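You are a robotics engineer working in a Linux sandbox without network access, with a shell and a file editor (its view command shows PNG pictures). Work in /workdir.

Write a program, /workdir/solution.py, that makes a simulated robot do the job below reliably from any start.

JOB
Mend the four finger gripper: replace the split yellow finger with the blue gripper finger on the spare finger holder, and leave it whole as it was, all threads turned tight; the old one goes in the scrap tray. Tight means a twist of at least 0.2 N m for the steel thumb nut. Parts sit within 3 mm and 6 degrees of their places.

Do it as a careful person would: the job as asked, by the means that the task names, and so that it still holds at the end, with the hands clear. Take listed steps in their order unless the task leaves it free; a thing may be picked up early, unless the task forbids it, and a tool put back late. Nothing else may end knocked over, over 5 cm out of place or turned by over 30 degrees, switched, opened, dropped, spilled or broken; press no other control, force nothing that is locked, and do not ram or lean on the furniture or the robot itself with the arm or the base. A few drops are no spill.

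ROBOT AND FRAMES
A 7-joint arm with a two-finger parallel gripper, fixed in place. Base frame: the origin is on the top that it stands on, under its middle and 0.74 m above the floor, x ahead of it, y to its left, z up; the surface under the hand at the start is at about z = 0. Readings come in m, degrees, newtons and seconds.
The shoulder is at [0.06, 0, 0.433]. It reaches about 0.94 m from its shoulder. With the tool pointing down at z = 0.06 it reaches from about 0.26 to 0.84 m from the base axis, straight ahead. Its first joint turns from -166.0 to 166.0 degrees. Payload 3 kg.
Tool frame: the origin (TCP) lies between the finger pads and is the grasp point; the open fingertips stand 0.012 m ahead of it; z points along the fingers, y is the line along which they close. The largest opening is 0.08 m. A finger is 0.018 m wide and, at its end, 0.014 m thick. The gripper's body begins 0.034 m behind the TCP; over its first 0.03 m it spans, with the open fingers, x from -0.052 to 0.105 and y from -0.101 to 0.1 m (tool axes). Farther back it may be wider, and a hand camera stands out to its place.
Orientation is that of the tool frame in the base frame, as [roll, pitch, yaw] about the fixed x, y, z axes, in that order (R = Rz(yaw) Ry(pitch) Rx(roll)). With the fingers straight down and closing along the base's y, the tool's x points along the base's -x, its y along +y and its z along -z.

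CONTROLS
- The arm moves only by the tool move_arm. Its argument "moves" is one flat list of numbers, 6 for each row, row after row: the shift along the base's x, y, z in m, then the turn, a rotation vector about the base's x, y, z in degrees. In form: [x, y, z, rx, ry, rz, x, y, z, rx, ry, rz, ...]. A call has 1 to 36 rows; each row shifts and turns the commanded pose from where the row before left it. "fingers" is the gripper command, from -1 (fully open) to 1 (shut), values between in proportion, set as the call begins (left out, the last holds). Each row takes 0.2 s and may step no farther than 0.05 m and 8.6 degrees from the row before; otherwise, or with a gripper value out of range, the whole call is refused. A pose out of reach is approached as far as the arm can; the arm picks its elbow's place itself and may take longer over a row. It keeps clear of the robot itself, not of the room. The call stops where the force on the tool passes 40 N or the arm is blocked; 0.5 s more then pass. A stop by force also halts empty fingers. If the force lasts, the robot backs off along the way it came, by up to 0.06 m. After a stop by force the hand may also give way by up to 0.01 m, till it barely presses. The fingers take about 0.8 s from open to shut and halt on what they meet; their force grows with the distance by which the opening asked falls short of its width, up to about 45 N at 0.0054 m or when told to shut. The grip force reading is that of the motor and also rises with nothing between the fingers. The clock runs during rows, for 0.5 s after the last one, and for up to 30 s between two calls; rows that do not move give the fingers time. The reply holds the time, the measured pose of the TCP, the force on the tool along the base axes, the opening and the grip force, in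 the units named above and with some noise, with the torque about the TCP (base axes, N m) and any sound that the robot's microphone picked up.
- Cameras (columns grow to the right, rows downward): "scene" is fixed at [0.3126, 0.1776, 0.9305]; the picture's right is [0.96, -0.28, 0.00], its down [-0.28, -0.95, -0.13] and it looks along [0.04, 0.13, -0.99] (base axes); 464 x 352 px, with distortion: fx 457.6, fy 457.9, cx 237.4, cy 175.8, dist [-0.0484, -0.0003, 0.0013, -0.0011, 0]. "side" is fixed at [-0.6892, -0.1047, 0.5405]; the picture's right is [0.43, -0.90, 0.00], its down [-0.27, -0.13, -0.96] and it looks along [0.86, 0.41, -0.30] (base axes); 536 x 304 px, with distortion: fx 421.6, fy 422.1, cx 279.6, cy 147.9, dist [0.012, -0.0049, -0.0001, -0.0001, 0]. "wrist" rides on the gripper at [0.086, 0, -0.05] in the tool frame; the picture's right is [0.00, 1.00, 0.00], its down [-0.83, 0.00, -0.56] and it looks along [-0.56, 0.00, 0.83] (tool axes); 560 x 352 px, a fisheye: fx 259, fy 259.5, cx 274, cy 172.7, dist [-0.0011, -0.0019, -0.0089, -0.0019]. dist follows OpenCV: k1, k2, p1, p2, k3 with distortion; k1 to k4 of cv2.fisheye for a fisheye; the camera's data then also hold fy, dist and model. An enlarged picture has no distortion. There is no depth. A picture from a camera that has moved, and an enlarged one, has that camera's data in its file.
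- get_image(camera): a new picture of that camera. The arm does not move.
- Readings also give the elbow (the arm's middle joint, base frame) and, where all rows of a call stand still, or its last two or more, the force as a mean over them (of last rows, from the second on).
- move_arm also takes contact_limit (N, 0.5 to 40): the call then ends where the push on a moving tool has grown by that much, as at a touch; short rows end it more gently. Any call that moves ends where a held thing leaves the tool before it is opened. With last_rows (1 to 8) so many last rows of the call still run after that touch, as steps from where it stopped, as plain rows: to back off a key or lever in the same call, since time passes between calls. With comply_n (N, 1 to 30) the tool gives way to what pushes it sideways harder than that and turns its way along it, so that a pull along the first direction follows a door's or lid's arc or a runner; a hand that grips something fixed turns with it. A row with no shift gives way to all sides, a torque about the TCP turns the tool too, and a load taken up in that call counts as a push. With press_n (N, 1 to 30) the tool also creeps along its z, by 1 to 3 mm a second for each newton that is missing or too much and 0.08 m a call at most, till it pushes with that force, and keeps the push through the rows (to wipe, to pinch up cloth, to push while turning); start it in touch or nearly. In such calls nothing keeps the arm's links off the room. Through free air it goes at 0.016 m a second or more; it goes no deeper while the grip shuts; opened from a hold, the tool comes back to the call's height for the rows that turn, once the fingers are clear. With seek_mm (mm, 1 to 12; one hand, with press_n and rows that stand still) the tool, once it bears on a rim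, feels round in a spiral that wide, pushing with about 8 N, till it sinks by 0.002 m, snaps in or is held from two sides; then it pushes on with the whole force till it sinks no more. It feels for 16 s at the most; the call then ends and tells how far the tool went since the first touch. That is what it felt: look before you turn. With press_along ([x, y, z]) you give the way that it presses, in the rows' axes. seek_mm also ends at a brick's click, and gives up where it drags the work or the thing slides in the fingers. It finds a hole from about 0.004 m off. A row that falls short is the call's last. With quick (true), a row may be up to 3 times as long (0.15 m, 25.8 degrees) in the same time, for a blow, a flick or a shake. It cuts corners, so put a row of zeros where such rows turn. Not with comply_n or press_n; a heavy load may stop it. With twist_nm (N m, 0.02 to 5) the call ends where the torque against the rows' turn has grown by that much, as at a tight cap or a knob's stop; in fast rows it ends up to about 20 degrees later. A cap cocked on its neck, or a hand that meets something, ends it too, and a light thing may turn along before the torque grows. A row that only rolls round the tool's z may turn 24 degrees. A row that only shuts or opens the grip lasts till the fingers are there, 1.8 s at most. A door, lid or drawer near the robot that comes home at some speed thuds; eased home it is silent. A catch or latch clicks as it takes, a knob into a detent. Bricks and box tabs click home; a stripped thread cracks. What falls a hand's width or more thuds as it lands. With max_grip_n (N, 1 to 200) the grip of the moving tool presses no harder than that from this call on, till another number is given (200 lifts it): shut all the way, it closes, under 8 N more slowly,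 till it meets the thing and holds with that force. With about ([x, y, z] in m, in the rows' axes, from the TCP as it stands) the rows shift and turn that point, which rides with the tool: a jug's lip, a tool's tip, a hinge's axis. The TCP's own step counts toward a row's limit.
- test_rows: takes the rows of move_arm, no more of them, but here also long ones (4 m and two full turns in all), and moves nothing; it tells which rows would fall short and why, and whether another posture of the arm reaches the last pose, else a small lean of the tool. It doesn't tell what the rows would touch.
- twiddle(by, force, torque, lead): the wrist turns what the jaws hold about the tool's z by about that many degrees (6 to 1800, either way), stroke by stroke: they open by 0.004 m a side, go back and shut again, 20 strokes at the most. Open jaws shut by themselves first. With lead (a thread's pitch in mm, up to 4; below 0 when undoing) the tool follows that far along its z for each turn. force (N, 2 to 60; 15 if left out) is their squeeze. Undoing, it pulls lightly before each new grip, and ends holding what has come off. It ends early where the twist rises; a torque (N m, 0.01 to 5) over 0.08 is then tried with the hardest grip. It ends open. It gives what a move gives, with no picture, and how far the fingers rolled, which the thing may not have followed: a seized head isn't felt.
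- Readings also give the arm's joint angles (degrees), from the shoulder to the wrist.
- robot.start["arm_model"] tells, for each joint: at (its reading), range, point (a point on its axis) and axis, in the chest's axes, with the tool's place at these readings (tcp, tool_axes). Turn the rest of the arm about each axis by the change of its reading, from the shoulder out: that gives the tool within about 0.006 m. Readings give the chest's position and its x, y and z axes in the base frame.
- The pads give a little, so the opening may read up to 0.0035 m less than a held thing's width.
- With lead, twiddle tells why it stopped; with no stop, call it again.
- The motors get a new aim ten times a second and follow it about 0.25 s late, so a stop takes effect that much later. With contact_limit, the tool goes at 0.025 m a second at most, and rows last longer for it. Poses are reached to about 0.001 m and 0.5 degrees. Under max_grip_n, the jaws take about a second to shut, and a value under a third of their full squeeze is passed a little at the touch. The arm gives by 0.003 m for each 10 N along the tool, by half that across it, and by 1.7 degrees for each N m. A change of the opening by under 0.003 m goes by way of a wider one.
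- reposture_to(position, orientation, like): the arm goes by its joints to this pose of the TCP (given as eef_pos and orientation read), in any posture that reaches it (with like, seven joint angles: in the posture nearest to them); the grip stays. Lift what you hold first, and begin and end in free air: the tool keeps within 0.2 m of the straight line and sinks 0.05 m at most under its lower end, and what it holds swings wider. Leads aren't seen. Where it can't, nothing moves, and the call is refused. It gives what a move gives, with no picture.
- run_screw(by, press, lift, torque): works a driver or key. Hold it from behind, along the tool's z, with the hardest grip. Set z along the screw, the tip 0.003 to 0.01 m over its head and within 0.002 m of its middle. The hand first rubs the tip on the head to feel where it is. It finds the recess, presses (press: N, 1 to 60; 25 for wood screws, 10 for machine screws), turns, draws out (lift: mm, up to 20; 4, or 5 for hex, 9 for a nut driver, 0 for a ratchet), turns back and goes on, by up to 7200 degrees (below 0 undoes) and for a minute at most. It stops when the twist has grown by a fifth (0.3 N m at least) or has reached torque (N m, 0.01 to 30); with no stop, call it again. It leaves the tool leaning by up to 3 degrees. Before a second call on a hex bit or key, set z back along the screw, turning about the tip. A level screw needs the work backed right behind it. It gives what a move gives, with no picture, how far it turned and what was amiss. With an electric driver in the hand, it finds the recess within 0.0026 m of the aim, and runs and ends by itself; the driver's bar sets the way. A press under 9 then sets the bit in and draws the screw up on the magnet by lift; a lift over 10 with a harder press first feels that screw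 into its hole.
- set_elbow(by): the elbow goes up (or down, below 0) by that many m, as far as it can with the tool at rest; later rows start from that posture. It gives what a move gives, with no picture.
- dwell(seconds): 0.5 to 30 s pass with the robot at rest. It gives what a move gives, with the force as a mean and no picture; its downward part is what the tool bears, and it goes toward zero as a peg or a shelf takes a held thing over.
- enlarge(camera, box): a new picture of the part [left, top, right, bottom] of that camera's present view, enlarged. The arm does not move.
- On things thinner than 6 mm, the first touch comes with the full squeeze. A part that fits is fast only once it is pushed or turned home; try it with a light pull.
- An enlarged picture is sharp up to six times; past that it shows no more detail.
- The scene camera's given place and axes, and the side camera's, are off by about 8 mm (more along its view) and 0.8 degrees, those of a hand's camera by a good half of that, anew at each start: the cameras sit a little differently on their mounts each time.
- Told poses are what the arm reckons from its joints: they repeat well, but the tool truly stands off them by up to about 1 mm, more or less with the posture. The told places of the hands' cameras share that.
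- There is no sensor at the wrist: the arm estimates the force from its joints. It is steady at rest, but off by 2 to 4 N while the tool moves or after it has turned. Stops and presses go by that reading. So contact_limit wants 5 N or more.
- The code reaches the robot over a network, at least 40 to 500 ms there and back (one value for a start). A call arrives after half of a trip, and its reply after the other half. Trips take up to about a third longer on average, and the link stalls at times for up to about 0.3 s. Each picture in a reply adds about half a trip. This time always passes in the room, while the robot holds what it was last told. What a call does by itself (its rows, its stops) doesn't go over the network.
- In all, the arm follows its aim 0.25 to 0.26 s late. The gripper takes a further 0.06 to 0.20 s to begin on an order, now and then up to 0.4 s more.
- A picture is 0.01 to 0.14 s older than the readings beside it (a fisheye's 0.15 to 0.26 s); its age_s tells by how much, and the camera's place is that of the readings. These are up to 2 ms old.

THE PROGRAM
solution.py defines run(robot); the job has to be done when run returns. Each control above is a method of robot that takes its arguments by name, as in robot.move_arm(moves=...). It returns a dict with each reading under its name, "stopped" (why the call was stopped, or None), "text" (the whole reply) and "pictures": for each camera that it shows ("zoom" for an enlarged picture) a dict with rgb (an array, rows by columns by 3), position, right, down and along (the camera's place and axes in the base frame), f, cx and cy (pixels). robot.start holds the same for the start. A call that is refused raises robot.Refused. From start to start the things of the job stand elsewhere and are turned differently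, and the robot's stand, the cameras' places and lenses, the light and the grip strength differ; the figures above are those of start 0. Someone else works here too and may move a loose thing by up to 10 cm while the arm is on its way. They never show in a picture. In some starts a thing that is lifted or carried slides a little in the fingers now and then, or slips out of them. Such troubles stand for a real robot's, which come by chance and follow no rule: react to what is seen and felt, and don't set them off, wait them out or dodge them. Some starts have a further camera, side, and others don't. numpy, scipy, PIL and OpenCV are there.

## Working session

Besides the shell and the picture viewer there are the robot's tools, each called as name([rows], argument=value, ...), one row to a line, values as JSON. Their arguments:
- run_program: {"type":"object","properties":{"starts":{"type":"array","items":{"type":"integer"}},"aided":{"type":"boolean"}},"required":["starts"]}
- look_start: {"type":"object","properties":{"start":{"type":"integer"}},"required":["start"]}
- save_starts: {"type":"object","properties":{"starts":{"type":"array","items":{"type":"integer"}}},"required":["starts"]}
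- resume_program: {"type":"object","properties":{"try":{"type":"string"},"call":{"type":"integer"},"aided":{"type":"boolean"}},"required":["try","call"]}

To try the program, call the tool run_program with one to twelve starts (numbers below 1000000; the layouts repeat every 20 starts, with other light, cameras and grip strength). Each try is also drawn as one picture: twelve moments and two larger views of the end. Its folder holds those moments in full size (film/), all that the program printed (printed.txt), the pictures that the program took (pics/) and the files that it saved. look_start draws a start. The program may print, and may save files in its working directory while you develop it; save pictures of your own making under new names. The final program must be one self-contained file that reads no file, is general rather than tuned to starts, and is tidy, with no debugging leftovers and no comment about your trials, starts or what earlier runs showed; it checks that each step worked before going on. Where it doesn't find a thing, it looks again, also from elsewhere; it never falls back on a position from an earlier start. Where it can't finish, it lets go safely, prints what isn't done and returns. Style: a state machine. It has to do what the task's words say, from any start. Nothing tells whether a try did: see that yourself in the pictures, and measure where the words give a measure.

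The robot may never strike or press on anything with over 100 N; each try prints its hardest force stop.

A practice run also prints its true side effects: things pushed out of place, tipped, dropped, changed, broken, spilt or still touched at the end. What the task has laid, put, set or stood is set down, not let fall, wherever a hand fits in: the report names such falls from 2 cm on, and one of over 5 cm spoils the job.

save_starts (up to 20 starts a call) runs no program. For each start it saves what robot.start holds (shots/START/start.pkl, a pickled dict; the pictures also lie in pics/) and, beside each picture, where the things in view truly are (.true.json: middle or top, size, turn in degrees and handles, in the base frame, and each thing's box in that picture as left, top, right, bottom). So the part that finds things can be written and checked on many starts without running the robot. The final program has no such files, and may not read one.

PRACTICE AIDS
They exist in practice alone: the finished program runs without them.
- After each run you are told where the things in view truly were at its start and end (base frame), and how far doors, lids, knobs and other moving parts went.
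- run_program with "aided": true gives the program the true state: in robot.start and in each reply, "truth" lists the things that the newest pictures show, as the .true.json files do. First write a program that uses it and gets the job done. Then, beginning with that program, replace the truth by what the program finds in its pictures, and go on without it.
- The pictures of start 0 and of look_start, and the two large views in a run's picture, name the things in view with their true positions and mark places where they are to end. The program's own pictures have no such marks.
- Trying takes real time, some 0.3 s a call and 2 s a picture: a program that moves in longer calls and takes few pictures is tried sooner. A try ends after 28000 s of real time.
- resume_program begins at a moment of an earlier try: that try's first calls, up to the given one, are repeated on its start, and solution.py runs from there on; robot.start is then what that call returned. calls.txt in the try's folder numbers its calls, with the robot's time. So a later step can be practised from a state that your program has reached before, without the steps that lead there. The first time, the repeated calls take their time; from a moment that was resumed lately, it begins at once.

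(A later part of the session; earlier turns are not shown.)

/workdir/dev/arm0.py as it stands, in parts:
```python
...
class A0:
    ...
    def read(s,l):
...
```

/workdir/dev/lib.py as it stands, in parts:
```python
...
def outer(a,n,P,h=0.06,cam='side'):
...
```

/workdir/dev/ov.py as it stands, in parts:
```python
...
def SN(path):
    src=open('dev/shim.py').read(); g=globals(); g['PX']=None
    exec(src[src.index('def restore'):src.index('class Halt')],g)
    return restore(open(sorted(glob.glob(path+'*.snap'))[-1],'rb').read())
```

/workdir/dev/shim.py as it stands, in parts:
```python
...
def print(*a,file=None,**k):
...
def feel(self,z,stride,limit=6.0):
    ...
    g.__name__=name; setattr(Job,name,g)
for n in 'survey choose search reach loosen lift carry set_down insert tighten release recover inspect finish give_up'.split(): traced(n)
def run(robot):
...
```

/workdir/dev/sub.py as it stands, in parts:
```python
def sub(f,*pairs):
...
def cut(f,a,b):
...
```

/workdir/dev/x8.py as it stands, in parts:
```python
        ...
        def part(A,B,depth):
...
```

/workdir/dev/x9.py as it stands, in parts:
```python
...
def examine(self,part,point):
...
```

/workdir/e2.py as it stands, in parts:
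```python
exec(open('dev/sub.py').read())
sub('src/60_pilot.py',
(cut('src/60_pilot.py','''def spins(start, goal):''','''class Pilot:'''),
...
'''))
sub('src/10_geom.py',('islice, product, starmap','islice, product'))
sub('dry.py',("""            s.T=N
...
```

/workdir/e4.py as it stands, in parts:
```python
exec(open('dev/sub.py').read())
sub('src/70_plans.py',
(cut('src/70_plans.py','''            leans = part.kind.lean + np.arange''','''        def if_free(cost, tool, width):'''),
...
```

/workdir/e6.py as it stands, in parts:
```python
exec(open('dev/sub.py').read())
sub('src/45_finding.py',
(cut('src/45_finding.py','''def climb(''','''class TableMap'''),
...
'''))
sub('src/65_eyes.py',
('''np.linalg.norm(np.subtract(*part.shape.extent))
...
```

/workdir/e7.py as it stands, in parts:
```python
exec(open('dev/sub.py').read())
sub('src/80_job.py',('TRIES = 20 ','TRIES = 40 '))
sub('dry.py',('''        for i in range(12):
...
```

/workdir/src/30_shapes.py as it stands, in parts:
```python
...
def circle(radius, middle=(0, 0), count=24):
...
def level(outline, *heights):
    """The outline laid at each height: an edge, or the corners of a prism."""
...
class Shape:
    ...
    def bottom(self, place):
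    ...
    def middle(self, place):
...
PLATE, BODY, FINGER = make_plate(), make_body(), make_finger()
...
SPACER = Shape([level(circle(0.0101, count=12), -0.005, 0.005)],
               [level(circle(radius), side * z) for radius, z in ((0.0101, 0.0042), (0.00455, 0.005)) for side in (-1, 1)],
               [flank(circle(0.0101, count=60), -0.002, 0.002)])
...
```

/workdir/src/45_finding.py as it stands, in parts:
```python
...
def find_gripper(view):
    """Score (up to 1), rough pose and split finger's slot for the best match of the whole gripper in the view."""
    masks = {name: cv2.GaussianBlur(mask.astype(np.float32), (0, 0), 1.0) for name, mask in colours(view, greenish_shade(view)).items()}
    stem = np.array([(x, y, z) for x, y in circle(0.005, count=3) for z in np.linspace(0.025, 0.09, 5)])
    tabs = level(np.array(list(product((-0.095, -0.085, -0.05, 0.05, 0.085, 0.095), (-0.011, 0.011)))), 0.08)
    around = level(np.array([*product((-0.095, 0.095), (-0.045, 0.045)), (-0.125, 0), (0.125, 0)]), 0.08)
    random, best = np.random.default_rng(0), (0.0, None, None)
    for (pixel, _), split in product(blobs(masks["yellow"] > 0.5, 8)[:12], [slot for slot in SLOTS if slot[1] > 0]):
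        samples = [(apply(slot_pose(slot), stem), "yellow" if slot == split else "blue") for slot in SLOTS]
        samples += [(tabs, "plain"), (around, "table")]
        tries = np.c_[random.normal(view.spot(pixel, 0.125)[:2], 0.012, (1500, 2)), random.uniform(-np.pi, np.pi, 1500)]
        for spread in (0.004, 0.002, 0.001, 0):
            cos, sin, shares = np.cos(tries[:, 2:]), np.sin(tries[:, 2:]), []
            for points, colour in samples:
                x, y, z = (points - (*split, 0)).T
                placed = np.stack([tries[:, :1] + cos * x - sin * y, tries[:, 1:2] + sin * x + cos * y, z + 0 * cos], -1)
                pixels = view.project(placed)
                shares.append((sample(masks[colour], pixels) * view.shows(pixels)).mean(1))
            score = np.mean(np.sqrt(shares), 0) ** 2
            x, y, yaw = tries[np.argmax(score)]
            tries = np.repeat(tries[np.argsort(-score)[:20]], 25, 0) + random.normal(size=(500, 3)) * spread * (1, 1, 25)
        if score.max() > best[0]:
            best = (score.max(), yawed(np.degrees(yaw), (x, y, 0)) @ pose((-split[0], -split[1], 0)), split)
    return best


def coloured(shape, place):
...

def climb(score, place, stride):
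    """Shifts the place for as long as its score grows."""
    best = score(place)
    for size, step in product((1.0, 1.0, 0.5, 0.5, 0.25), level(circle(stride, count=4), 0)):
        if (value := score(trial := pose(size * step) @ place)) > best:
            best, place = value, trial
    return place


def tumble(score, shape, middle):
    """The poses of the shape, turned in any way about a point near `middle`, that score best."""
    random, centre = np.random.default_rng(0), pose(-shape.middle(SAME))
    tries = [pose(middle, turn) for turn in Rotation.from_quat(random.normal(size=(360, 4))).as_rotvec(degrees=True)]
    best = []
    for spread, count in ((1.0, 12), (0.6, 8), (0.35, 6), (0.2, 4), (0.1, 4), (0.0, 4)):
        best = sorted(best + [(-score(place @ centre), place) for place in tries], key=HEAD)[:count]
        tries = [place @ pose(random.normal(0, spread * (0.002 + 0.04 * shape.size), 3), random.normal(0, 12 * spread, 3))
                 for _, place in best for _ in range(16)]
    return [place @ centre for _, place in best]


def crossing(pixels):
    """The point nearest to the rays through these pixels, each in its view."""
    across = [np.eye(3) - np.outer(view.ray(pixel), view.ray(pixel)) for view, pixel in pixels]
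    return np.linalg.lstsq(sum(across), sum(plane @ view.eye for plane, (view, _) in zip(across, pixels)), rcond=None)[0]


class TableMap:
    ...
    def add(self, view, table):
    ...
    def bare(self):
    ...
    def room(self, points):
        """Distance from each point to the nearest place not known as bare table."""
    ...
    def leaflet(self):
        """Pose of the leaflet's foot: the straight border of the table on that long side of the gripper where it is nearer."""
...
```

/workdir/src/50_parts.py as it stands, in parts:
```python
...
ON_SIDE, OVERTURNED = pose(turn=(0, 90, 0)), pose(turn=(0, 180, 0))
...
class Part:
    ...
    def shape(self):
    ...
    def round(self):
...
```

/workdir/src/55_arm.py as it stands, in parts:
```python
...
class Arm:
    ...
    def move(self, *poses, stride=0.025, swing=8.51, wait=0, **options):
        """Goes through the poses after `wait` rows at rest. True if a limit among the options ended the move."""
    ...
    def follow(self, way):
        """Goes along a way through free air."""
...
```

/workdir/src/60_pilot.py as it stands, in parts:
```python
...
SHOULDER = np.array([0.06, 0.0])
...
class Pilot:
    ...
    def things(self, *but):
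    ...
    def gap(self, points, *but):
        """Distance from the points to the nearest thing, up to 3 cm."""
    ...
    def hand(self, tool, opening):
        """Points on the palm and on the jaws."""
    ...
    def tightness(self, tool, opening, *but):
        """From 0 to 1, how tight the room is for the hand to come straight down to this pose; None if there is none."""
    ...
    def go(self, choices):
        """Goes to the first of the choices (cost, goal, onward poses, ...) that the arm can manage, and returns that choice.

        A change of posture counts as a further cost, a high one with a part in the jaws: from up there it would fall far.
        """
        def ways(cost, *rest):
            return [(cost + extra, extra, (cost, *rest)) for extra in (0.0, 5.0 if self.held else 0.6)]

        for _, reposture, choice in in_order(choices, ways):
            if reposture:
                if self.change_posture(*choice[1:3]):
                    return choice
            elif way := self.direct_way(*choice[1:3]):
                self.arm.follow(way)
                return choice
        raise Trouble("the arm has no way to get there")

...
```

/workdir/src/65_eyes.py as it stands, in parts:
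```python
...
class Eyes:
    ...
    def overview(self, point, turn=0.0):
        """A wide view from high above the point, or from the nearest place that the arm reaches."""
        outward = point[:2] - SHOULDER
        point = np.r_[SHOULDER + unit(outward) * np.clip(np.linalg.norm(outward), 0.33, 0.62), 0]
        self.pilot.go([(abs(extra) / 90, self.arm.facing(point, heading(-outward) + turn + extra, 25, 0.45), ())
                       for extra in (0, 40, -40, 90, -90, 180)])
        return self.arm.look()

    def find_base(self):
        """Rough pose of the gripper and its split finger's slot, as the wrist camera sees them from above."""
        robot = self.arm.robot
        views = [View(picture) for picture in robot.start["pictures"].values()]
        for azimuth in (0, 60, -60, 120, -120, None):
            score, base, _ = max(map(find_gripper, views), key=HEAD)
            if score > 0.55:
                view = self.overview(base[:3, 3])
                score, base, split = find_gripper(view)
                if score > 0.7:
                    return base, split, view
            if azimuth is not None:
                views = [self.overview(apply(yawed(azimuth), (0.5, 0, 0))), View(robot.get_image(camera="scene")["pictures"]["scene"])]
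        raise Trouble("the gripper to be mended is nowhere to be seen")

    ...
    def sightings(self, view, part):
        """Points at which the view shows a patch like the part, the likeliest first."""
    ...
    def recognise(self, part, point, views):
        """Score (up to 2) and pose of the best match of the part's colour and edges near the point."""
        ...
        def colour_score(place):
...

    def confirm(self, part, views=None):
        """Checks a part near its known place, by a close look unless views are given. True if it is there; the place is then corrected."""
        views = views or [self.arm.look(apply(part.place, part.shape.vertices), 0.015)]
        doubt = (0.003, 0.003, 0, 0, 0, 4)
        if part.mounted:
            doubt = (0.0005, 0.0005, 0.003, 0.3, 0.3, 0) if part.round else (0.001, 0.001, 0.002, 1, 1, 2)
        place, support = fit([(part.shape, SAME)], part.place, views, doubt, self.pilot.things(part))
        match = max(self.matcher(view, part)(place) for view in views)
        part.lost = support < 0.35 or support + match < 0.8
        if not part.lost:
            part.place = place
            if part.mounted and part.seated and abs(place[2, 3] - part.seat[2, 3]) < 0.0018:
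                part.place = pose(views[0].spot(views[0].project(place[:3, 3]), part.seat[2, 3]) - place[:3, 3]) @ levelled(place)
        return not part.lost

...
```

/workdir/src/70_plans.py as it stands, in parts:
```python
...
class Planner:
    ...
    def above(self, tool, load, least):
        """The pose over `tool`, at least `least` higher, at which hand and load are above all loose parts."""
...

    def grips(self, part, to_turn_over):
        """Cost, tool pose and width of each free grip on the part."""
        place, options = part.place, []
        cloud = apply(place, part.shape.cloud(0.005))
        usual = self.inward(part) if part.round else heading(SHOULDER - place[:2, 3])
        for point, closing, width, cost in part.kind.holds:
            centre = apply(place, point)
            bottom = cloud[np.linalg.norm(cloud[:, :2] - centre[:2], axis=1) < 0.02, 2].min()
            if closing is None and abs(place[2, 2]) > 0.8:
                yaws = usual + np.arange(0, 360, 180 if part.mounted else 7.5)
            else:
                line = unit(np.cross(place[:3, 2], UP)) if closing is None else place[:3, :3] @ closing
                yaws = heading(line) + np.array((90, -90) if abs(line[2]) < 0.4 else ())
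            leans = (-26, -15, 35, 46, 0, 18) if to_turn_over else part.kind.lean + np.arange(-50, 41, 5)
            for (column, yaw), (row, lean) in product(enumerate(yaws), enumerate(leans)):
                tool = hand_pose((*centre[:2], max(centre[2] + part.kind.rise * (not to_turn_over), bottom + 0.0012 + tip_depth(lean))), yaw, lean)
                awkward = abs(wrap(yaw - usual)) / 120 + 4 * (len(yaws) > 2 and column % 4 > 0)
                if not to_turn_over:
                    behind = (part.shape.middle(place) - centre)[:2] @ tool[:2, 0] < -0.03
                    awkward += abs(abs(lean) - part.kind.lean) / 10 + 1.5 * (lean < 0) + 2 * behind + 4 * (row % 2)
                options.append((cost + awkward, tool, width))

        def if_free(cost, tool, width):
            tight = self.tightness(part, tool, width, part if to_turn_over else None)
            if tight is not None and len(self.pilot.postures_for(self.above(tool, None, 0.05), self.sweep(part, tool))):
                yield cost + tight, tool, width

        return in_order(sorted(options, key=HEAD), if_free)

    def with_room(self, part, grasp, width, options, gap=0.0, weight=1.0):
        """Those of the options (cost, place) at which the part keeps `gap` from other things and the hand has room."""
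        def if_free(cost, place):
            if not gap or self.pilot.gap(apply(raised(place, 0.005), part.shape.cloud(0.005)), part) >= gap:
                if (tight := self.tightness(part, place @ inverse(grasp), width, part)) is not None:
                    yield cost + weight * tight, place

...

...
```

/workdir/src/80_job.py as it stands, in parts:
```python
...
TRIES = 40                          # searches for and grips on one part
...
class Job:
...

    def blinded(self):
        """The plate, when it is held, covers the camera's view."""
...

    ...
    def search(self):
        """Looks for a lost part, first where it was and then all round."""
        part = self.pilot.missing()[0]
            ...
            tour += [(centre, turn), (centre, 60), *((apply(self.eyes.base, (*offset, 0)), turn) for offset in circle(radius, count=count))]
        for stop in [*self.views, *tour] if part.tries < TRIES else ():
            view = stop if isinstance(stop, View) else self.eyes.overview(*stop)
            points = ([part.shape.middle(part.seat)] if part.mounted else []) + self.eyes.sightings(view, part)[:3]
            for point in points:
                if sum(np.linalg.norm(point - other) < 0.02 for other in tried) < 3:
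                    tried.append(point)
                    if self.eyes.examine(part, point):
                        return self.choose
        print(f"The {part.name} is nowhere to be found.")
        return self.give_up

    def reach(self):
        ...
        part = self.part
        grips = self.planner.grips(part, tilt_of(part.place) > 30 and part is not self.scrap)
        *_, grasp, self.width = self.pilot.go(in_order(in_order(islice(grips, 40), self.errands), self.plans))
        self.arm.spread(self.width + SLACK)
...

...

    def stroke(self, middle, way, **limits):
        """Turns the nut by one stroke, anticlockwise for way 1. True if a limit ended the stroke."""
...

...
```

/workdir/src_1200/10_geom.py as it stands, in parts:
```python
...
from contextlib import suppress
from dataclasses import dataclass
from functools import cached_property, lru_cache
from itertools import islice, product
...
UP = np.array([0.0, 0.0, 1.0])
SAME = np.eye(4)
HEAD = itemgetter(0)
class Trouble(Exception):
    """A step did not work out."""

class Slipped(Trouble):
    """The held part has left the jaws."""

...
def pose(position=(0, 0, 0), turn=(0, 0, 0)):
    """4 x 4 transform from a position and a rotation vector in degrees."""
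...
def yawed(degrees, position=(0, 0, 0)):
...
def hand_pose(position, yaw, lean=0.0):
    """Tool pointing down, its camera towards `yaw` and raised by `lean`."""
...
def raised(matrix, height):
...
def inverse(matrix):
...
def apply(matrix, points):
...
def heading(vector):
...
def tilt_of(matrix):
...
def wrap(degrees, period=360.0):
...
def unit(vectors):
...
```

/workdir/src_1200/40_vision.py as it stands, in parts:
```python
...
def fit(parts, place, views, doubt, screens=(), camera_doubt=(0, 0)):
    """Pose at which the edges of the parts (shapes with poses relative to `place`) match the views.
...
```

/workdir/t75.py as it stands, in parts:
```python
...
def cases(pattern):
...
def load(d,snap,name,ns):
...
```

```bash
cd /workdir && cat > e8.py <<'E'
exec(open('dev/sub.py').read())
f='src/45_finding.py'
sub(f,(cut(f,'def tumble','def crossing'),'''def tumble(score, shape, middle):
    """The poses of the shape, turned in any way about a point near `middle` and not sunk into the table, that score best."""
    random, centre = np.random.default_rng(0), pose(-shape.middle(SAME))
    tries = [pose(middle, turn) for turn in Rotation.from_quat(random.normal(size=(360, 4))).as_rotvec(degrees=True)]
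    best = []
    for spread, count in ((1.0, 12), (0.6, 8), (0.35, 6), (0.2, 4), (0.1, 4), (0.0, 2)):
        tries = [raised(place, max(0, -shape.bottom(place @ centre))) for place in tries]
        best = sorted(best + [(-score(place @ centre), place) for place in tries], key=HEAD)[:count]
        tries = [place @ pose(random.normal(0, spread * (0.002 + 0.04 * shape.size), 3), random.normal(0, 12 * spread, 3))
                 for _, place in best for _ in range(16)]
    return [place @ centre for _, place in best]


'''),
('''def climb(score''','''def colour_score(matches, place):
    return np.mean([match(place) for match in matches])


def climb(score'''))
f='src/65_eyes.py'
sub(f,(cut(f,'        return best\n\n    def best_of','    def confirm'),'''        if best[0] < 1.5 and len(pixels) == 2:              # it may lean on something
            guesses = tumble(partial(colour_score, matches), part.shape, crossing(pixels))
            if part.shape in (PLATE, SPACER):
                guesses = [place @ OVERTURNED if tilt_of(place) > 90 else place for place in guesses]
            score, place = self.best_of(part, [place @ yawed(roll) for place in guesses for roll in (0, 90, 180, 270)], matches, True)
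            best = max(best, (score - 0.3, place), key=HEAD)
        return best

    def best_of(self, part, guesses, matches, leaning=False):
        """Score and corrected pose of the best guess. Those that match the colour best are tried, in each stance."""
        scored = sorted(((colour_score(matches, place), place) for place in guesses), key=lambda entry: -entry[0])
        scored = [(score, place) for score, place in scored if score > max(0.15, scored[0][0] - 0.35)]
        stances = [[place for _, place in scored if round(tilt_of(place) / 90) == stance][:7] for stance in range(3)]
        views, best = [match.view for match in matches], (0.0, None)
        for place in sum(stances, []):
            place = climb(partial(colour_score, matches), place, max(0.003, 0.025 * part.shape.size))
            loose = 6 if leaning or part.shape.bottom(place) > 0.02 else 1.5
            for _ in range(3 if leaning else 1):
                place, support = fit([(part.shape, SAME)], place, views, (0.003, 0.003, 0.0005 * loose, loose, loose, 9), self.pilot.things(part))
            best = max(best, (support + colour_score(matches, place), place), key=HEAD)
        return best

'''))
sub('src/10_geom.py',('import cached_property, lru_cache','import cached_property, lru_cache, partial'))
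E
python3 e8.py && cat > t78.py <<'E'
exec(open('t75.py').read().split("if __name__")[0])
seen=set()
for c in cases(sys.argv[1]):
    if c[5]>=1.5: continue
    key=(c[0],c[2],tuple(np.round(c[4]/0.03)))
    if key in seen: continue
    seen.add(key)
    try: job,part,views=load(c[0],c[1],c[2],c[3])
    except Exception as e: continue
    t=time.time(); s,P=job.eyes.recognise(part,c[4],views)
    if s>c[5]+0.05 and s>0.85:
        m=re.search(r'\[(.*?)\].*tilt (\d+)',c[6]) 
        print(c[0][5:],c[2],c[3],'%.2f->%.2f'%(c[5],s),part.shape.middle(P).round(3),'tilt %.0f'%tilt_of(P),'TRUE',m and (m[1],m[2]),'%.0fs'%(time.time()-t),flush=True)
print(len(seen))
E
export OMP_NUM_THREADS=1; timeout 550 python3 t78.py 'runs/049_start40*' > o1.txt 2>&1 & OMP_NUM_THREADS=1 timeout 550 python3 t78.py 'runs/04[89]_start[34][1-9]*' > o2.txt 2>&1; wait; cat o1.txt o2.txt
```

```text
049_start400 retainer plate (563, 566) 0.59->1.11 [0.357 0.208 0.044] tilt 25 TRUE ('0.357, 0.208, 0.043', '155') 9s
049_start404 split yellow finger (504, 507) 1.36->1.46 [0.338 0.426 0.018] tilt 89 TRUE ('0.338, 0.426, 0.017', '90') 5s
049_start405 blue finger (468, 471) 0.75->1.47 [0.339 0.258 0.041] tilt 151 TRUE ('0.339, 0.259, 0.04', '151') 9s
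049_start405 blue finger (474, 477) 0.56->1.51 [0.34  0.258 0.042] tilt 150 TRUE ('0.339, 0.259, 0.04', '151') 6s
049_start405 blue finger (500, 503) 0.57->1.39 [0.339 0.258 0.041] tilt 150 TRUE ('0.339, 0.259, 0.04', '151') 7s
049_start405 blue finger (546, 549) 0.59->1.50 [0.339 0.258 0.042] tilt 150 TRUE ('0.339, 0.259, 0.04', '151') 6s
049_start405 blue finger (643, 665) 0.00->0.86 [0.191 0.22  0.051] tilt 0 TRUE ('0.192, 0.219, 0.049', '0') 4s
049_start405 blue finger (1198, 1201) 0.55->0.87 [0.343 0.262 0.04 ] tilt 147 TRUE ('0.339, 0.259, 0.04', '151') 7s
049_start405 blue finger (1318, 1339) 0.86->1.03 [0.191 0.218 0.05 ] tilt 1 TRUE ('0.192, 0.219, 0.049', '0') 5s
049_start406 retainer plate (443, 446) 1.17->1.49 [0.306 0.439 0.026] tilt 13 TRUE ('0.307, 0.439, 0.026', '167') 10s
049_start406 split yellow finger (614, 617) 1.16->1.30 [0.269 0.444 0.033] tilt 105 TRUE ('0.27, 0.444, 0.032', '106') 6s
049_start407 retainer plate (447, 450) 0.84->1.45 [0.313 0.384 0.015] tilt 15 TRUE ('0.313, 0.383, 0.015', '15') 9s
049_start407 retainer plate (456, 459) 0.77->1.46 [0.314 0.383 0.016] tilt 15 TRUE ('0.313, 0.383, 0.015', '15') 7s
049_start407 retainer plate (477, 480) 0.85->1.45 [0.313 0.384 0.015] tilt 15 TRUE ('0.313, 0.383, 0.015', '15') 7s
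049_start407 split yellow finger (582, 585) 1.29->1.40 [0.317 0.329 0.017] tilt 86 TRUE ('0.317, 0.329, 0.016', '86') 5s
049_start409 split yellow finger (514, 518) 0.72->1.51 [0.375 0.465 0.037] tilt 64 TRUE ('0.375, 0.465, 0.037', '64') 6s
049_start409 split yellow finger (525, 528) 0.71->1.42 [0.375 0.464 0.036] tilt 65 TRUE ('0.375, 0.465, 0.037', '64') 6s
049_start409 split yellow finger (552, 555) 0.77->1.45 [0.375 0.464 0.038] tilt 64 TRUE ('0.375, 0.465, 0.037', '64') 7s
51
049_start412 split yellow finger (596, 600) 1.28->1.36 [0.287 0.276 0.014] tilt 97 TRUE ('0.286, 0.276, 0.012', '98') 8s
049_start415 near spacer (347, 350) 0.92->1.37 [0.344 0.242 0.021] tilt 1 TRUE ('0.345, 0.242, 0.02', '0') 6s
049_start415 near spacer (368, 371) 0.92->1.39 [0.344 0.242 0.022] tilt 1 TRUE ('0.345, 0.242, 0.02', '0') 7s
049_start417 retainer plate (415, 418) 0.88->1.38 [0.216 0.429 0.019] tilt 9 TRUE ('0.216, 0.428, 0.02', '171') 12s
049_start417 retainer plate (424, 427) 0.90->1.39 [0.217 0.428 0.02 ] tilt 9 TRUE ('0.216, 0.428, 0.02', '171') 11s
24
```

```bash
cd /workdir && cat t63.py; cat t73.py; for s in 404 407 412 415 417 418; do echo == $s; grep -n -B3 -m1 "reach: the arm has no way" runs/049_start$s/log.txt | cut -c1-220; done; ls runs/048_start339/*.snap | sed -n 20,32p
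```

```text
exec(open('dry.py').read().split("if __name__")[0]); V=False
job,R,B=world(int(sys.argv[1])); p=job.pilot; pl=job.planner
job.tray.lost=True; job.parts[1].lost=True; job.parts[1].place=job.tray.place=None
for q in job.parts[6:]: q.lost=True; q.place=None
part=job.parts[7]; part.lost=False
print('leaflet',(inverse(B)@p.leaflet)[:2,3],heading((inverse(B)@p.leaflet)[:3,0]))
for v in np.arange(0.08,-0.135,-0.01):
    row=''
    for u in np.arange(-0.16,0.161,0.02):
        part.place=B@pose((u,v,0.005))
        if p.gap(apply(raised(part.place,0.001),SPACER.vertices),part)<0: row+='  #'; continue
        g=next(pl.grips(part,False),None)
        row+='  .' if g is None else '%3d'%round(np.degrees(np.arcsin(g[1][2,0])))
    print('%5.2f'%v,row,flush=True)
exec(open('dry.py').read().split("if __name__")[0]); V=True
job=SN('runs/048_start339/s0436_reach'); B=job.eyes.base
job.scrap.kind=YELLOW_FINGER
for part in (job.scrap,):
  for turn in (False,True):
    t=time.time(); G=list(islice(job.planner.grips(part,turn),6)); print(len(G),time.time()-t)
    if turn: job.scrap=None
    for cost,tool,width in G:
        T=inverse(B)@tool; grasp=inverse(tool)@part.place
        Ls=list(islice(job.landings(part,tool,grasp,width),2))
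        print('  %.2f'%cost,T[:3,3],'yaw %.0f lean %.0f'%(heading(T[:3,0]),np.degrees(np.arcsin(T[2,0]))),'landings',[(round(c,2),(inverse(B)@P)[:2,3].round(3),round(tilt_of(P))) for c,P,s in Ls])
== 404
294-   recognise near spacer [653, 656] [368.1 508.1  18.1] 1.86 [369.6 515.7  13.5] yaw 0.1 tilt 0.0
295-   TRUE red spacer [0.37, 0.515, 0.013] uv [235.7 187.6  12.6] yaw -135.0 tilt 0 [0.008, 0.018] found
296-[656 t1190 cpu87] reach spare blue finger 
297:reach: the arm has no way to get there
== 407
315-   fit confirm [588, 591] q 0.89 [0.1 0.5 0.3] [ 0.  -0.1  0.2]
316-   fit confirm [588, 591] q 0.91 [-0.1 -0.1 -0.1] [ 0.5 -0.1  0.4]
317-[591 t1255 cpu120] reach split yellow finger 
318:reach: the arm has no way to get there
== 412
38-   recognise spare blue finger [52, 55] [291.4  73.4  49. ] 1.87 [290.1  68.4   0.9] yaw -118.1 tilt 0.5
39-   TRUE blue gripper finger [0.29, 0.069, 0.049] uv [-136.5  -71.3   49. ] yaw -118.0 tilt 0 [0.0, 0.098] found
40-[55 t100 cpu18] reach far thumb nut 
41:reach: the arm has no way to get there
== 415
780-[1378 t2883 cpu241] release far spacer 
781-   fit confirm [1383] q 0.90 [-0.2  0.2  1.9] [-0.  0. -0.]
782-[1383 t2890 cpu241] reach near spacer 
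783:reach: the arm has no way to get there
== 417
488-   recognise spare blue finger [727, 730] [139.6 370.4  11.4] 1.02 [181.7 354.3  13.7] yaw -106.9 tilt 94.6
489-   TRUE blue gripper finger [0.15, 0.368, 0.011] uv [-123.   189.5   11.3] yaw 159.0 tilt 93 [-0.005, 0.026] found
490-[730 t1622 cpu182] reach spare blue finger 
491:reach: the arm has no way to get there
== 418
221-   fit confirm [494, 497] q 0.81 [0.1 0.2 0.2] [-0.2  0.3  0.6]
222-   fit confirm [494, 497] q 0.61 [-0.5  0.3  0.1] [ 0.5 -0.4 -0.7]
223-[497 t954 cpu62] reach split yellow finger 
224:reach: the arm has no way to get there
runs/048_start339/s0288_choose.snap
runs/048_start339/s0288_reach.snap
runs/048_start339/s0295_lift.snap
runs/048_start339/s0298_carry.snap
runs/048_start339/s0301_set_down.snap
runs/048_start339/s0306_release.snap
runs/048_start339/s0311_choose.snap
runs/048_start339/s0311_reach.snap
runs/048_start339/s0318_recover.snap
runs/048_start339/s0320_choose.snap
runs/048_start339/s0320_search.snap
runs/048_start339/s0329_choose.snap
runs/048_start339/s0329_reach.snap
```

```bash
cd /workdir && cat > e9.py <<'E'
exec(open('dev/sub.py').read())
sub('src/10_geom.py',('''class Slipped(Trouble):''','''class NoWay(Trouble):
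    """The arm can't get where it should; it has not moved."""


class Slipped(Trouble):'''),('import dataclass','import dataclass, replace'))
sub('src/60_pilot.py',('raise Trouble("the arm has no way','raise NoWay("the arm has no way'))
f='src/65_eyes.py'
sub(f,(cut(f,'        outward = point[:2] - SHOULDER','        self.pilot.go([(abs(extra)'),'''        if (leaflet := self.pilot.leaflet) is not None:
            point = point + leaflet[:3, 1] * max(0, 0.06 - apply(inverse(leaflet), point)[1])
        outward = point[:2] - SHOULDER
        point = np.r_[SHOULDER + unit(outward) * np.clip(np.linalg.norm(outward), 0.33, 0.62), 0]
'''),
('''        for azimuth in (0, 60, -60, 120, -120, None):''','''        ahead = heading(robot.start["eef_pos"])
        for turn in (0, 20, -20, None):'''),
('''            if azimuth is not None:
                views = [self.overview(apply(yawed(azimuth), (0.5, 0, 0))),''','''            if turn is not None:
                views = [self.overview(apply(yawed(ahead + turn), (0.5, 0, 0))),'''))
f='src/70_plans.py'
sub(f,('''    def with_room(self''','''    def can_grip(self, part, to_turn_over):
        return any(self.grips(part, to_turn_over))

    def drags(self, part, to_turn_over):
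        """Cost, tool pose and shift for each way to draw the part, under the tips of the shut jaws, to where it can be gripped."""
        cloud = apply(part.place, part.shape.cloud(0.003))
        cloud = cloud + (0.004 - min(0, cloud[:, 2].min())) * UP
        wedged = min(0, self.pilot.gap(cloud))
        for length, way in product(np.arange(0.02, 0.15, 0.02), level(circle(1.0, count=16), 0)):
            shifts, end = np.outer(np.arange(0.005, length + 0.011, 0.005), way), pose(length * way) @ part.place
            if self.eyes.map.room(cloud + shifts[-1]).min() > 0.004 and all(self.pilot.gap(cloud + shift) > wedged - 0.001 for shift in shifts):
                if self.can_grip(replace(part, place=end), to_turn_over):
                    yield from ((length, touch, shifts[-1]) for touch in islice(self.touches(part, shifts[-1]), 4))

    def touches(self, part, shift):
        """Tool poses at which the shut jaws bear on the part's top, with room for the hand all along the shift."""
        cloud, options = apply(part.place, part.shape.cloud(0.002)), []
        for middle in np.unique([apply(part.place, point) for point, *_ in part.kind.holds], axis=0):
            near = cloud[np.linalg.norm(cloud[:, :2] - middle[:2], axis=1) < 0.011]
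            top = near[near[:, 2] > near[:, 2].max() - 0.001].mean(0)
            pushed = (part.shape.middle(part.place) - top) @ unit(shift)
            for yaw, lean in product(range(0, 360, 15), (0, 20, -20, 35, -35, 50, -50, 60)):
                tool = hand_pose(top, yaw, lean) @ pose((0.009 * np.sign(lean), 0, -0.012))
                options.append((abs(lean) / 30 + abs(wrap(yaw - heading(SHOULDER - top[:2]))) / 120 + 40 * max(0, pushed), tool))
        for _, tool in sorted(options, key=HEAD):
            hands = (np.vstack(self.pilot.hand(pose(share * shift + rise * UP) @ tool, 0)) for share in np.linspace(0, 1, 7) for rise in (-0.002, 0.01))
            if all(hand[:, 2].min() > 0.001 and self.pilot.gap(hand) > 0.002 for hand in hands):
                if self.pilot.tightness(pose(shift) @ tool, 0) is not None:
                    yield tool

    def with_room(self'''))
E
python3 e9.py && cat > t79.py <<'E'
exec(open('dry.py').read().split("if __name__")[0]); V=True
import re
C=[('runs/048_start339',436)]
for s in (404,407,412,415,417,418):
    d='runs/049_start%d'%s; L_=open(d+'/log.txt').read().split('\n'); seen={}
    for a,b in zip(L_,L_[1:]):
        if b.startswith('reach: the arm has no way') and (m:=re.match(r'\[(\d+) .*?\] reach (.*)',a)): seen[m[2]]=int(m[1])
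    C+=[(d,n) for n in seen.values()]
for d,n in C:
    job=SN('%s/s%04d_reach'%(d,n)); B=job.eyes.base; part=job.part; turn=tilt_of(part.place)>30 and part is not job.scrap
    t=time.time(); g=job.planner.can_grip(part,turn); P=inverse(B)@part.place
    print(d[5:],n,part.name,part.shape.middle(P).round(3),'axis',P[:3,2].round(2),'mounted',part.mounted,'grip',g,'%.1f'%(time.time()-t),flush=True)
    if g or part.mounted: continue
    part.lost=True
    for c,tool,shift in islice(job.planner.drags(part,turn),3):
        T=inverse(B)@tool; print('    ',c,T[:3,3],'yaw %.0f lean %.0f'%(heading(T[:3,0]),np.degrees(np.arcsin(T[2,0]))),'shift',B[:3,:3].T@shift,'%.0fs'%(time.time()-t),flush=True)
    print('    %.0fs'%(time.time()-t))
E
timeout 570 python3 t79.py
```

```text
048_start339 436 split yellow finger [0.072 0.044 0.012] axis [ 0.62 -0.78 -0.04] mounted False grip False 0.3
    1s
049_start404 662 spare blue finger [-0.065  0.081  0.011] axis [-0.83 -0.56 -0.05] mounted False grip False 0.1
     0.04 [-0.0456  0.0943  0.0325] yaw 135 lean 0 shift [0.0462 0.0192 0.    ] 2s
     0.04 [-0.0456  0.0943  0.0325] yaw 120 lean 0 shift [0.0462 0.0192 0.    ] 2s
     0.04 [-0.0456  0.0943  0.0325] yaw 105 lean 0 shift [0.0462 0.0192 0.    ] 2s
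    2s
049_start407 597 split yellow finger [0.018 0.094 0.013] axis [-0.88  0.47 -0.04] mounted False grip False 0.2
     0.04 [-0.0042  0.1014  0.0359] yaw -120 lean 35 shift [-0.05    0.0002  0.    ] 3s
     0.04 [-0.0041  0.1012  0.0359] yaw -120 lean 35 shift [-0.05    0.0002  0.    ] 3s
     0.04 [0.0167 0.0904 0.0377] yaw -120 lean 35 shift [-0.05    0.0002  0.    ] 3s
    3s
049_start412 55 far thumb nut [0.068 0.    0.098] axis [0. 0. 1.] mounted True grip True 0.2
049_start412 613 split yellow finger [0.009 0.077 0.01 ] axis [ 0.84  0.53 -0.09] mounted False grip False 0.2
     0.1 [0.026  0.0827 0.0316] yaw -135 lean 20 shift [0.0778 0.0778 0.    ] 5s
     0.1 [0.0261 0.0824 0.0316] yaw -135 lean 20 shift [0.0778 0.0778 0.    ] 5s
     0.1 [0.0303 0.0812 0.0316] yaw 105 lean -20 shift [0.0778 0.0778 0.    ] 6s
    6s
049_start415 1391 near spacer [-0.077 -0.033  0.01 ] axis [-0.34  0.94 -0.01] mounted False grip False 0.0
     0.08 [-0.0766 -0.0321  0.0345] yaw 60 lean 35 shift [-0.083   0.0347  0.    ] 3s
     0.08 [-0.0786 -0.0355  0.0341] yaw 60 lean 50 shift [-0.083   0.0347  0.    ] 3s
     0.08 [-0.0793 -0.035   0.0341] yaw 45 lean 50 shift [-0.083   0.0347  0.    ] 3s
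    3s
049_start417 738 spare blue finger [-0.133  0.201  0.01 ] axis [-0.47  0.88 -0.08] mounted False grip False 0.0
     0.06 [-0.1289  0.1978  0.0326] yaw -150 lean 0 shift [ 0.0265 -0.0648  0.    ] 1s
     0.06 [-0.1289  0.1978  0.0326] yaw -135 lean 0 shift [ 0.0265 -0.0648  0.    ] 1s
     0.06 [-0.1289  0.1978  0.0326] yaw -165 lean 0 shift [ 0.0265 -0.0648  0.    ] 1s
    1s
049_start418 503 split yellow finger [0.071 0.053 0.011] axis [ 0.97 -0.23 -0.08] mounted False grip False 0.3
     0.02 [0.0971 0.0468 0.032 ] yaw -165 lean 35 shift [0.03   0.0001 0.    ] 1s
     0.02 [0.0971 0.0468 0.032 ] yaw -165 lean 35 shift [0.03   0.0001 0.    ] 1s
     0.02 [0.0972 0.0467 0.032 ] yaw -150 lean 35 shift [0.03   0.0001 0.    ] 1s
    1s
```

```bash
cd /workdir && cat > t80.py <<'E'
exec(open('dry.py').read().split("if __name__")[0]); V=True
job=SN('runs/048_start339/s0436_reach'); B=job.eyes.base; part=job.part; pl=job.planner
def plan(job,extra=(),f='v/a.png'):
    B=job.eyes.base; im=np.full((900,900,3),255,np.uint8); px=lambda P:np.rint((apply(inverse(B),P)[...,:2]*(1,-1))*1500+450).astype(np.int32)
    for p in px(job.eyes.map.points[job.eyes.map.bare()]): cv2.circle(im,tuple(map(int,p)),2,(180,230,180),-1)
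    for sh,P,col in [(s,P,(0,0,0)) for s,P in job.pilot.things()]+list(extra):
        for c in sh.corners: cv2.polylines(im,[cv2.convexHull(px(apply(P,c)))],True,col,1)
    cv2.imwrite(f,im)
part.lost=True; plan(job,[(part.shape,part.place,(0,0,255))])
cloud = apply(part.place, part.shape.cloud(0.003)); cloud = cloud + (0.004 - min(0, cloud[:, 2].min())) * UP
print(job.pilot.gap(cloud))
for way in level(circle(1.0, count=16), 0):
    print((B[:3,:3].T@way).round(2),[(round(job.pilot.gap(cloud+l*way)*1000),round(job.eyes.map.room(cloud+l*way).min()*1000)) for l in (0.01,0.03,0.05,0.08,0.11,0.14)])
E
python3 t80.py
```

```text
0.00026183297166642444
[ 0.71 -0.71  0.  ] [(-2, 0), (-2, 0), (-2, 0), (-2, 0), (-2, 0), (-2, 0)]
[ 0.92 -0.38  0.  ] [(-2, 0), (-2, 0), (-2, 0), (-2, 0), (1, 0), (-2, 0)]
[ 1. -0.  0.] [(-2, 0), (-2, 0), (-2, 0), (-2, 0), (-2, 0), (-2, 0)]
[0.92 0.38 0.  ] [(-2, 0), (-2, 0), (-2, 0), (-2, 0), (-2, 0), (-5, 7)]
[0.71 0.71 0.  ] [(-2, 0), (-3, 0), (-2, 0), (-3, 0), (-3, 20), (-5, 40)]
[0.38 0.92 0.  ] [(-2, 0), (-3, 0), (-3, 0), (-3, 20), (-1, 45), (6, 15)]
[0. 1. 0.] [(-3, 5), (-3, 5), (-3, 11), (-3, 34), (-2, 35), (-2, 5)]
[-0.38  0.92  0.  ] [(-2, 7), (-3, 15), (-3, 22), (-3, 49), (-3, 45), (-2, 15)]
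[-0.71  0.71  0.  ] [(-1, 11), (-3, 25), (-3, 25), (-3, 27), (-3, 45), (-2, 45)]
[-0.92  0.38  0.  ] [(0, 14), (-3, 14), (-6, 5), (-6, 0), (-4, 11), (-3, 20)]
[-1.  0.  0.] [(0, 18), (-5, 5), (-6, 0), (-20, 0), (-19, 0), (-6, 0)]
[-0.92 -0.38  0.  ] [(0, 18), (-4, 0), (-13, 0), (-24, 0), (-21, 0), (-6, 0)]
[-0.71 -0.71  0.  ] [(0, 14), (-4, 0), (-15, 0), (-25, 0), (-21, 0), (-4, 0)]
[-0.38 -0.92  0.  ] [(0, 10), (-4, 0), (-11, 0), (-25, 0), (-24, 0), (-6, 0)]
[-0. -1.  0.] [(1, 10), (-6, 5), (-6, 0), (-7, 0), (-6, 0), (4, 0)]
[ 0.38 -0.92  0.  ] [(-2, 5), (-2, 0), (-2, 0), (-2, 0), (-2, 0), (-2, 0)]
```

View /workdir/v/a.png

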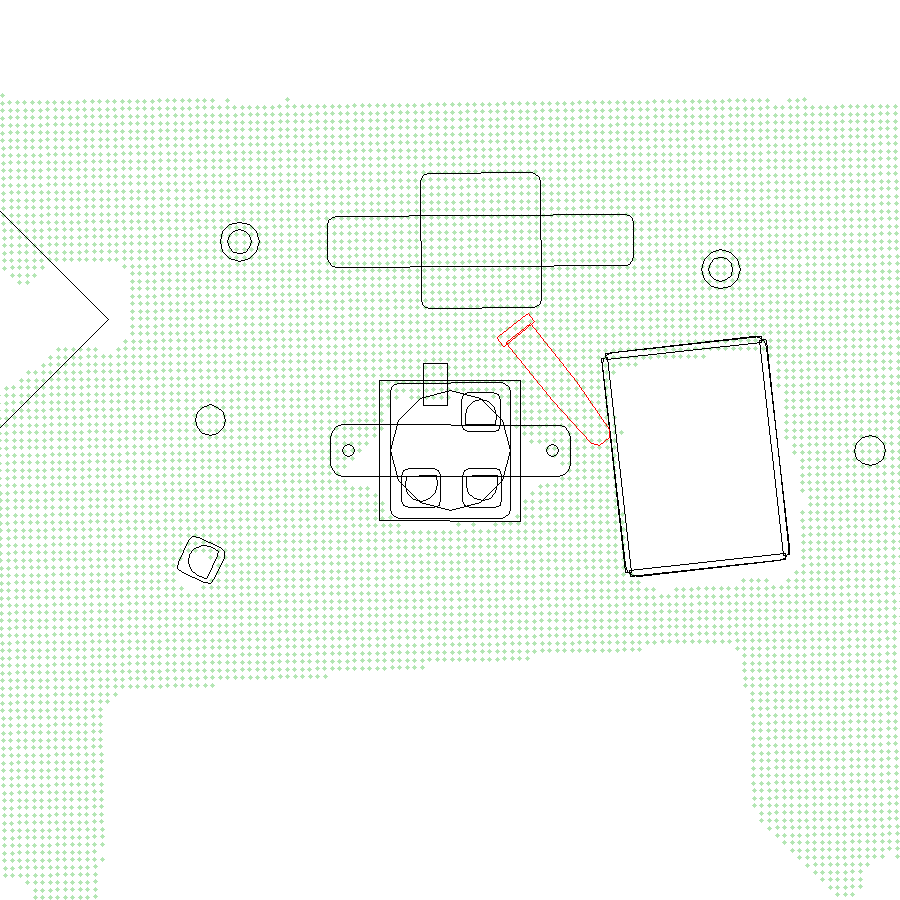

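```bash
cd /workdir && cat > e10.py <<'E'
exec(open('dev/sub.py').read())
f='src/70_plans.py'
sub(f,(cut(f,'    def can_grip','    def touches'),'''    def drags(self, part, to_turn_over):
        """Ways to draw the part, under the tips of the shut jaws, to where it can be gripped: cost, tool pose, shift, parts shoved aside."""
        pilot, options = self.pilot, []
        cloud = apply(raised(part.place, 0.004 - min(0, part.shape.bottom(part.place))), part.shape.cloud(0.005))
        low = [other for other in pilot.parts if not other.lost and apply(other.place, other.shape.vertices)[:, 2].max() < 0.02]
        for length, way in product(np.arange(0.02, 0.15, 0.02), level(circle(1.0, count=16), 0)):
            shift = (length + 0.01) * way
            swept = np.vstack([cloud + share * shift for share in np.linspace(0, 1, 15)])
            shoved = [other for other in low if other.shape.gap(apply(inverse(other.place), swept)) < 0]
            room = self.eyes.map.room(np.vstack([part.shape.middle(part.place), *(other.place[:3, 3] for other in shoved)]) + shift)
            if room.min() > 0.02 and pilot.gap(swept, *low) > min(0, pilot.gap(cloud, *low)) - 0.001:
                options.append((length + 0.1 * len(shoved), pose(length * way) @ part.place, shift, shoved))
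        for cost, place, shift, shoved in sorted(options, key=HEAD):
            if any(self.grips(replace(part, place=place), to_turn_over, *shoved)):
                yield from ((30 * cost, tool, shift, shoved) for tool in islice(self.touches(part, shift), 6))

'''),
('''    def grips(self, part, to_turn_over):''','''    def grips(self, part, to_turn_over, *but):'''),
('''part if to_turn_over else None)''','''part if to_turn_over else None, *but)'''),
('''        for middle in np.unique([apply(part.place, point) for point, *_ in part.kind.holds], axis=0):''',
 '''        for middle in apply(part.place, np.unique([(round(x, 2), y, z) for (x, y, z), *_ in part.kind.holds], axis=0)):'''))
f='src/80_job.py'
sub(f,('''        grips = self.planner.grips(part, tilt_of(part.place) > 30 and part is not self.scrap)
''','''        if not part.mounted and not any(self.planner.grips(part, self.to_turn_over(part))):
            return self.drag
        grips = self.planner.grips(part, self.to_turn_over(part))
'''),
('''    def blinded(self):''','''    def to_turn_over(self, part):
        return tilt_of(part.place) > 30 and part is not self.scrap

    def blinded(self):'''),
('''    def stroke(self''','''    def drag(self):
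        """Draws a part that the jaws can't get round into the open, by bearing on it with their tips."""
        part, arm, planner = self.part, self.arm, self.planner
        part.lost = True
        *_, tool, shift, shoved = self.pilot.go((cost, planner.above(pose(shift) @ tool, None, 0.05), [pose(shift) @ tool, tool], tool, shift, shoved)
                                                for cost, tool, shift, shoved in islice(planner.drags(part, self.to_turn_over(part)), 40))
        arm.spread(0)
        arm.follow([raised(pose(shift) @ tool, 0.04)])
        if not arm.feel(tool[2, 3] + 0.01, 0.003) or arm.move(raised(tool, 0.01), stride=0.005, contact_limit=10):
            raise Trouble(f"the jaws met something on their way to the {part.name}")
        if arm.feel(tool[2, 3] - 0.005, 0.001):
            raise Trouble(f"the {part.name} is not under the jaws")
        bearing = raised(arm.tool, -0.001)
        arm.move(bearing, pose(shift) @ bearing, stride=0.005, contact_limit=25)
        part.place = pose(arm.tool[:3, 3] - bearing[:3, 3]) @ part.place
        for other in shoved:
            other.lost = True
        arm.feel(arm.tool[2, 3] + 0.03, 0.004, limit=12)
        return self.recover

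    def stroke(self'''),
(cut(f,'        for stop in [*self.views, *tour]','        print(f"The {part.name} is nowhere'),'''        for stop in [*self.views, *tour] if part.tries < TRIES else ():
            with suppress(NoWay):
                view = stop if isinstance(stop, View) else self.eyes.overview(*stop)
                for point in ([part.shape.middle(part.seat)] if part.mounted else []) + self.eyes.sightings(view, part)[:3]:
                    if sum(np.linalg.norm(point - other) < 0.02 for other in tried) < 3:
                        tried.append(point)
                        if self.eyes.examine(part, point):
                            return self.choose
'''))
sub('dev/shim.py',('search reach loosen','search reach drag loosen'))
E
python3 e10.py && sed -i 's/g=job.planner.can_grip(part,turn)/g=any(job.planner.grips(part,turn))/; s/for c,tool,shift in/for c,tool,shift,shoved in/; s/B\[:3,:3\].T@shift,/B[:3,:3].T@shift,[o.name for o in shoved],/' t79.py && timeout 570 python3 t79.py
```

```text
048_start339 436 split yellow finger [0.072 0.044 0.012] axis [ 0.62 -0.78 -0.04] mounted False grip False 0.3
     4.2 [0.0552 0.0613 0.0358] yaw 90 lean -20 shift [-0.0191  0.0462  0.    ] ['retainer plate'] 2s
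     4.2 [0.0541 0.0614 0.0358] yaw 75 lean -20 shift [-0.0191  0.0462  0.    ] ['retainer plate'] 3s
     4.2 [0.053  0.0618 0.0358] yaw 60 lean -20 shift [-0.0191  0.0462  0.    ] ['retainer plate'] 3s
    3s
049_start404 662 spare blue finger [-0.065  0.081  0.011] axis [-0.83 -0.56 -0.05] mounted False grip False 0.1
     1.2 [-0.0456  0.0943  0.0325] yaw 135 lean 0 shift [0.0462 0.0192 0.    ] [] 3s
     1.2 [-0.0456  0.0943  0.0325] yaw 120 lean 0 shift [0.0462 0.0192 0.    ] [] 3s
     1.2 [-0.0456  0.0943  0.0325] yaw 105 lean 0 shift [0.0462 0.0192 0.    ] [] 3s
    3s
049_start407 597 split yellow finger [0.018 0.094 0.013] axis [-0.88  0.47 -0.04] mounted False grip False 0.3
     3.6 [0.017  0.0908 0.0347] yaw -120 lean 0 shift [0.0116 0.0277 0.    ] ['retainer plate'] 3s
     3.6 [0.017  0.0908 0.0347] yaw 105 lean 0 shift [0.0116 0.0277 0.    ] ['retainer plate'] 3s
     3.6 [0.017  0.0908 0.0347] yaw 90 lean 0 shift [0.0116 0.0277 0.    ] ['retainer plate'] 3s
    3s
049_start412 55 far thumb nut [0.068 0.    0.098] axis [0. 0. 1.] mounted True grip True 0.2
049_start412 613 split yellow finger [0.009 0.077 0.01 ] axis [ 0.84  0.53 -0.09] mounted False grip False 0.2
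     3.6 [0.026  0.0827 0.0316] yaw -135 lean 20 shift [0.0115 0.0277 0.    ] ['retainer plate'] 2s
     3.6 [0.0302 0.0815 0.0316] yaw 105 lean -20 shift [0.0115 0.0277 0.    ] ['retainer plate'] 2s
     3.6 [0.0291 0.0814 0.0316] yaw 90 lean -20 shift [0.0115 0.0277 0.    ] ['retainer plate'] 2s
    2s
049_start415 1391 near spacer [-0.077 -0.033  0.01 ] axis [-0.34  0.94 -0.01] mounted False grip False 0.0
     5.3999999999999995 [-0.0766 -0.0321  0.0345] yaw 60 lean 35 shift [-0.083   0.0347  0.    ] ['near thumb nut'] 3s
     5.3999999999999995 [-0.0786 -0.0355  0.0341] yaw 60 lean 50 shift [-0.083   0.0347  0.    ] ['near thumb nut'] 3s
     5.3999999999999995 [-0.0793 -0.035   0.0341] yaw 45 lean 50 shift [-0.083   0.0347  0.    ] ['near thumb nut'] 3s
    3s
049_start417 738 spare blue finger [-0.133  0.201  0.01 ] axis [-0.47  0.88 -0.08] mounted False grip False 0.0
     3.6 [-0.1172  0.1756  0.0347] yaw -150 lean 0 shift [ 0.0211 -0.0213  0.    ] ['retainer plate'] 1s
     3.6 [-0.1289  0.1978  0.0326] yaw -150 lean 0 shift [ 0.0211 -0.0213  0.    ] ['retainer plate'] 1s
     3.6 [-0.1289  0.1978  0.0326] yaw -135 lean 0 shift [ 0.0211 -0.0213  0.    ] ['retainer plate'] 1s
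    1s
049_start418 503 split yellow finger [0.071 0.053 0.011] axis [ 0.97 -0.23 -0.08] mounted False grip False 0.3
     0.6 [0.0963 0.0467 0.032 ] yaw -165 lean 35 shift [0.03   0.0001 0.    ] [] 1s
     0.6 [0.0964 0.0466 0.032 ] yaw -150 lean 35 shift [0.03   0.0001 0.    ] [] 2s
     0.6 [0.0964 0.0465 0.032 ] yaw -135 lean 35 shift [0.03   0.0001 0.    ] [] 2s
    2s
```

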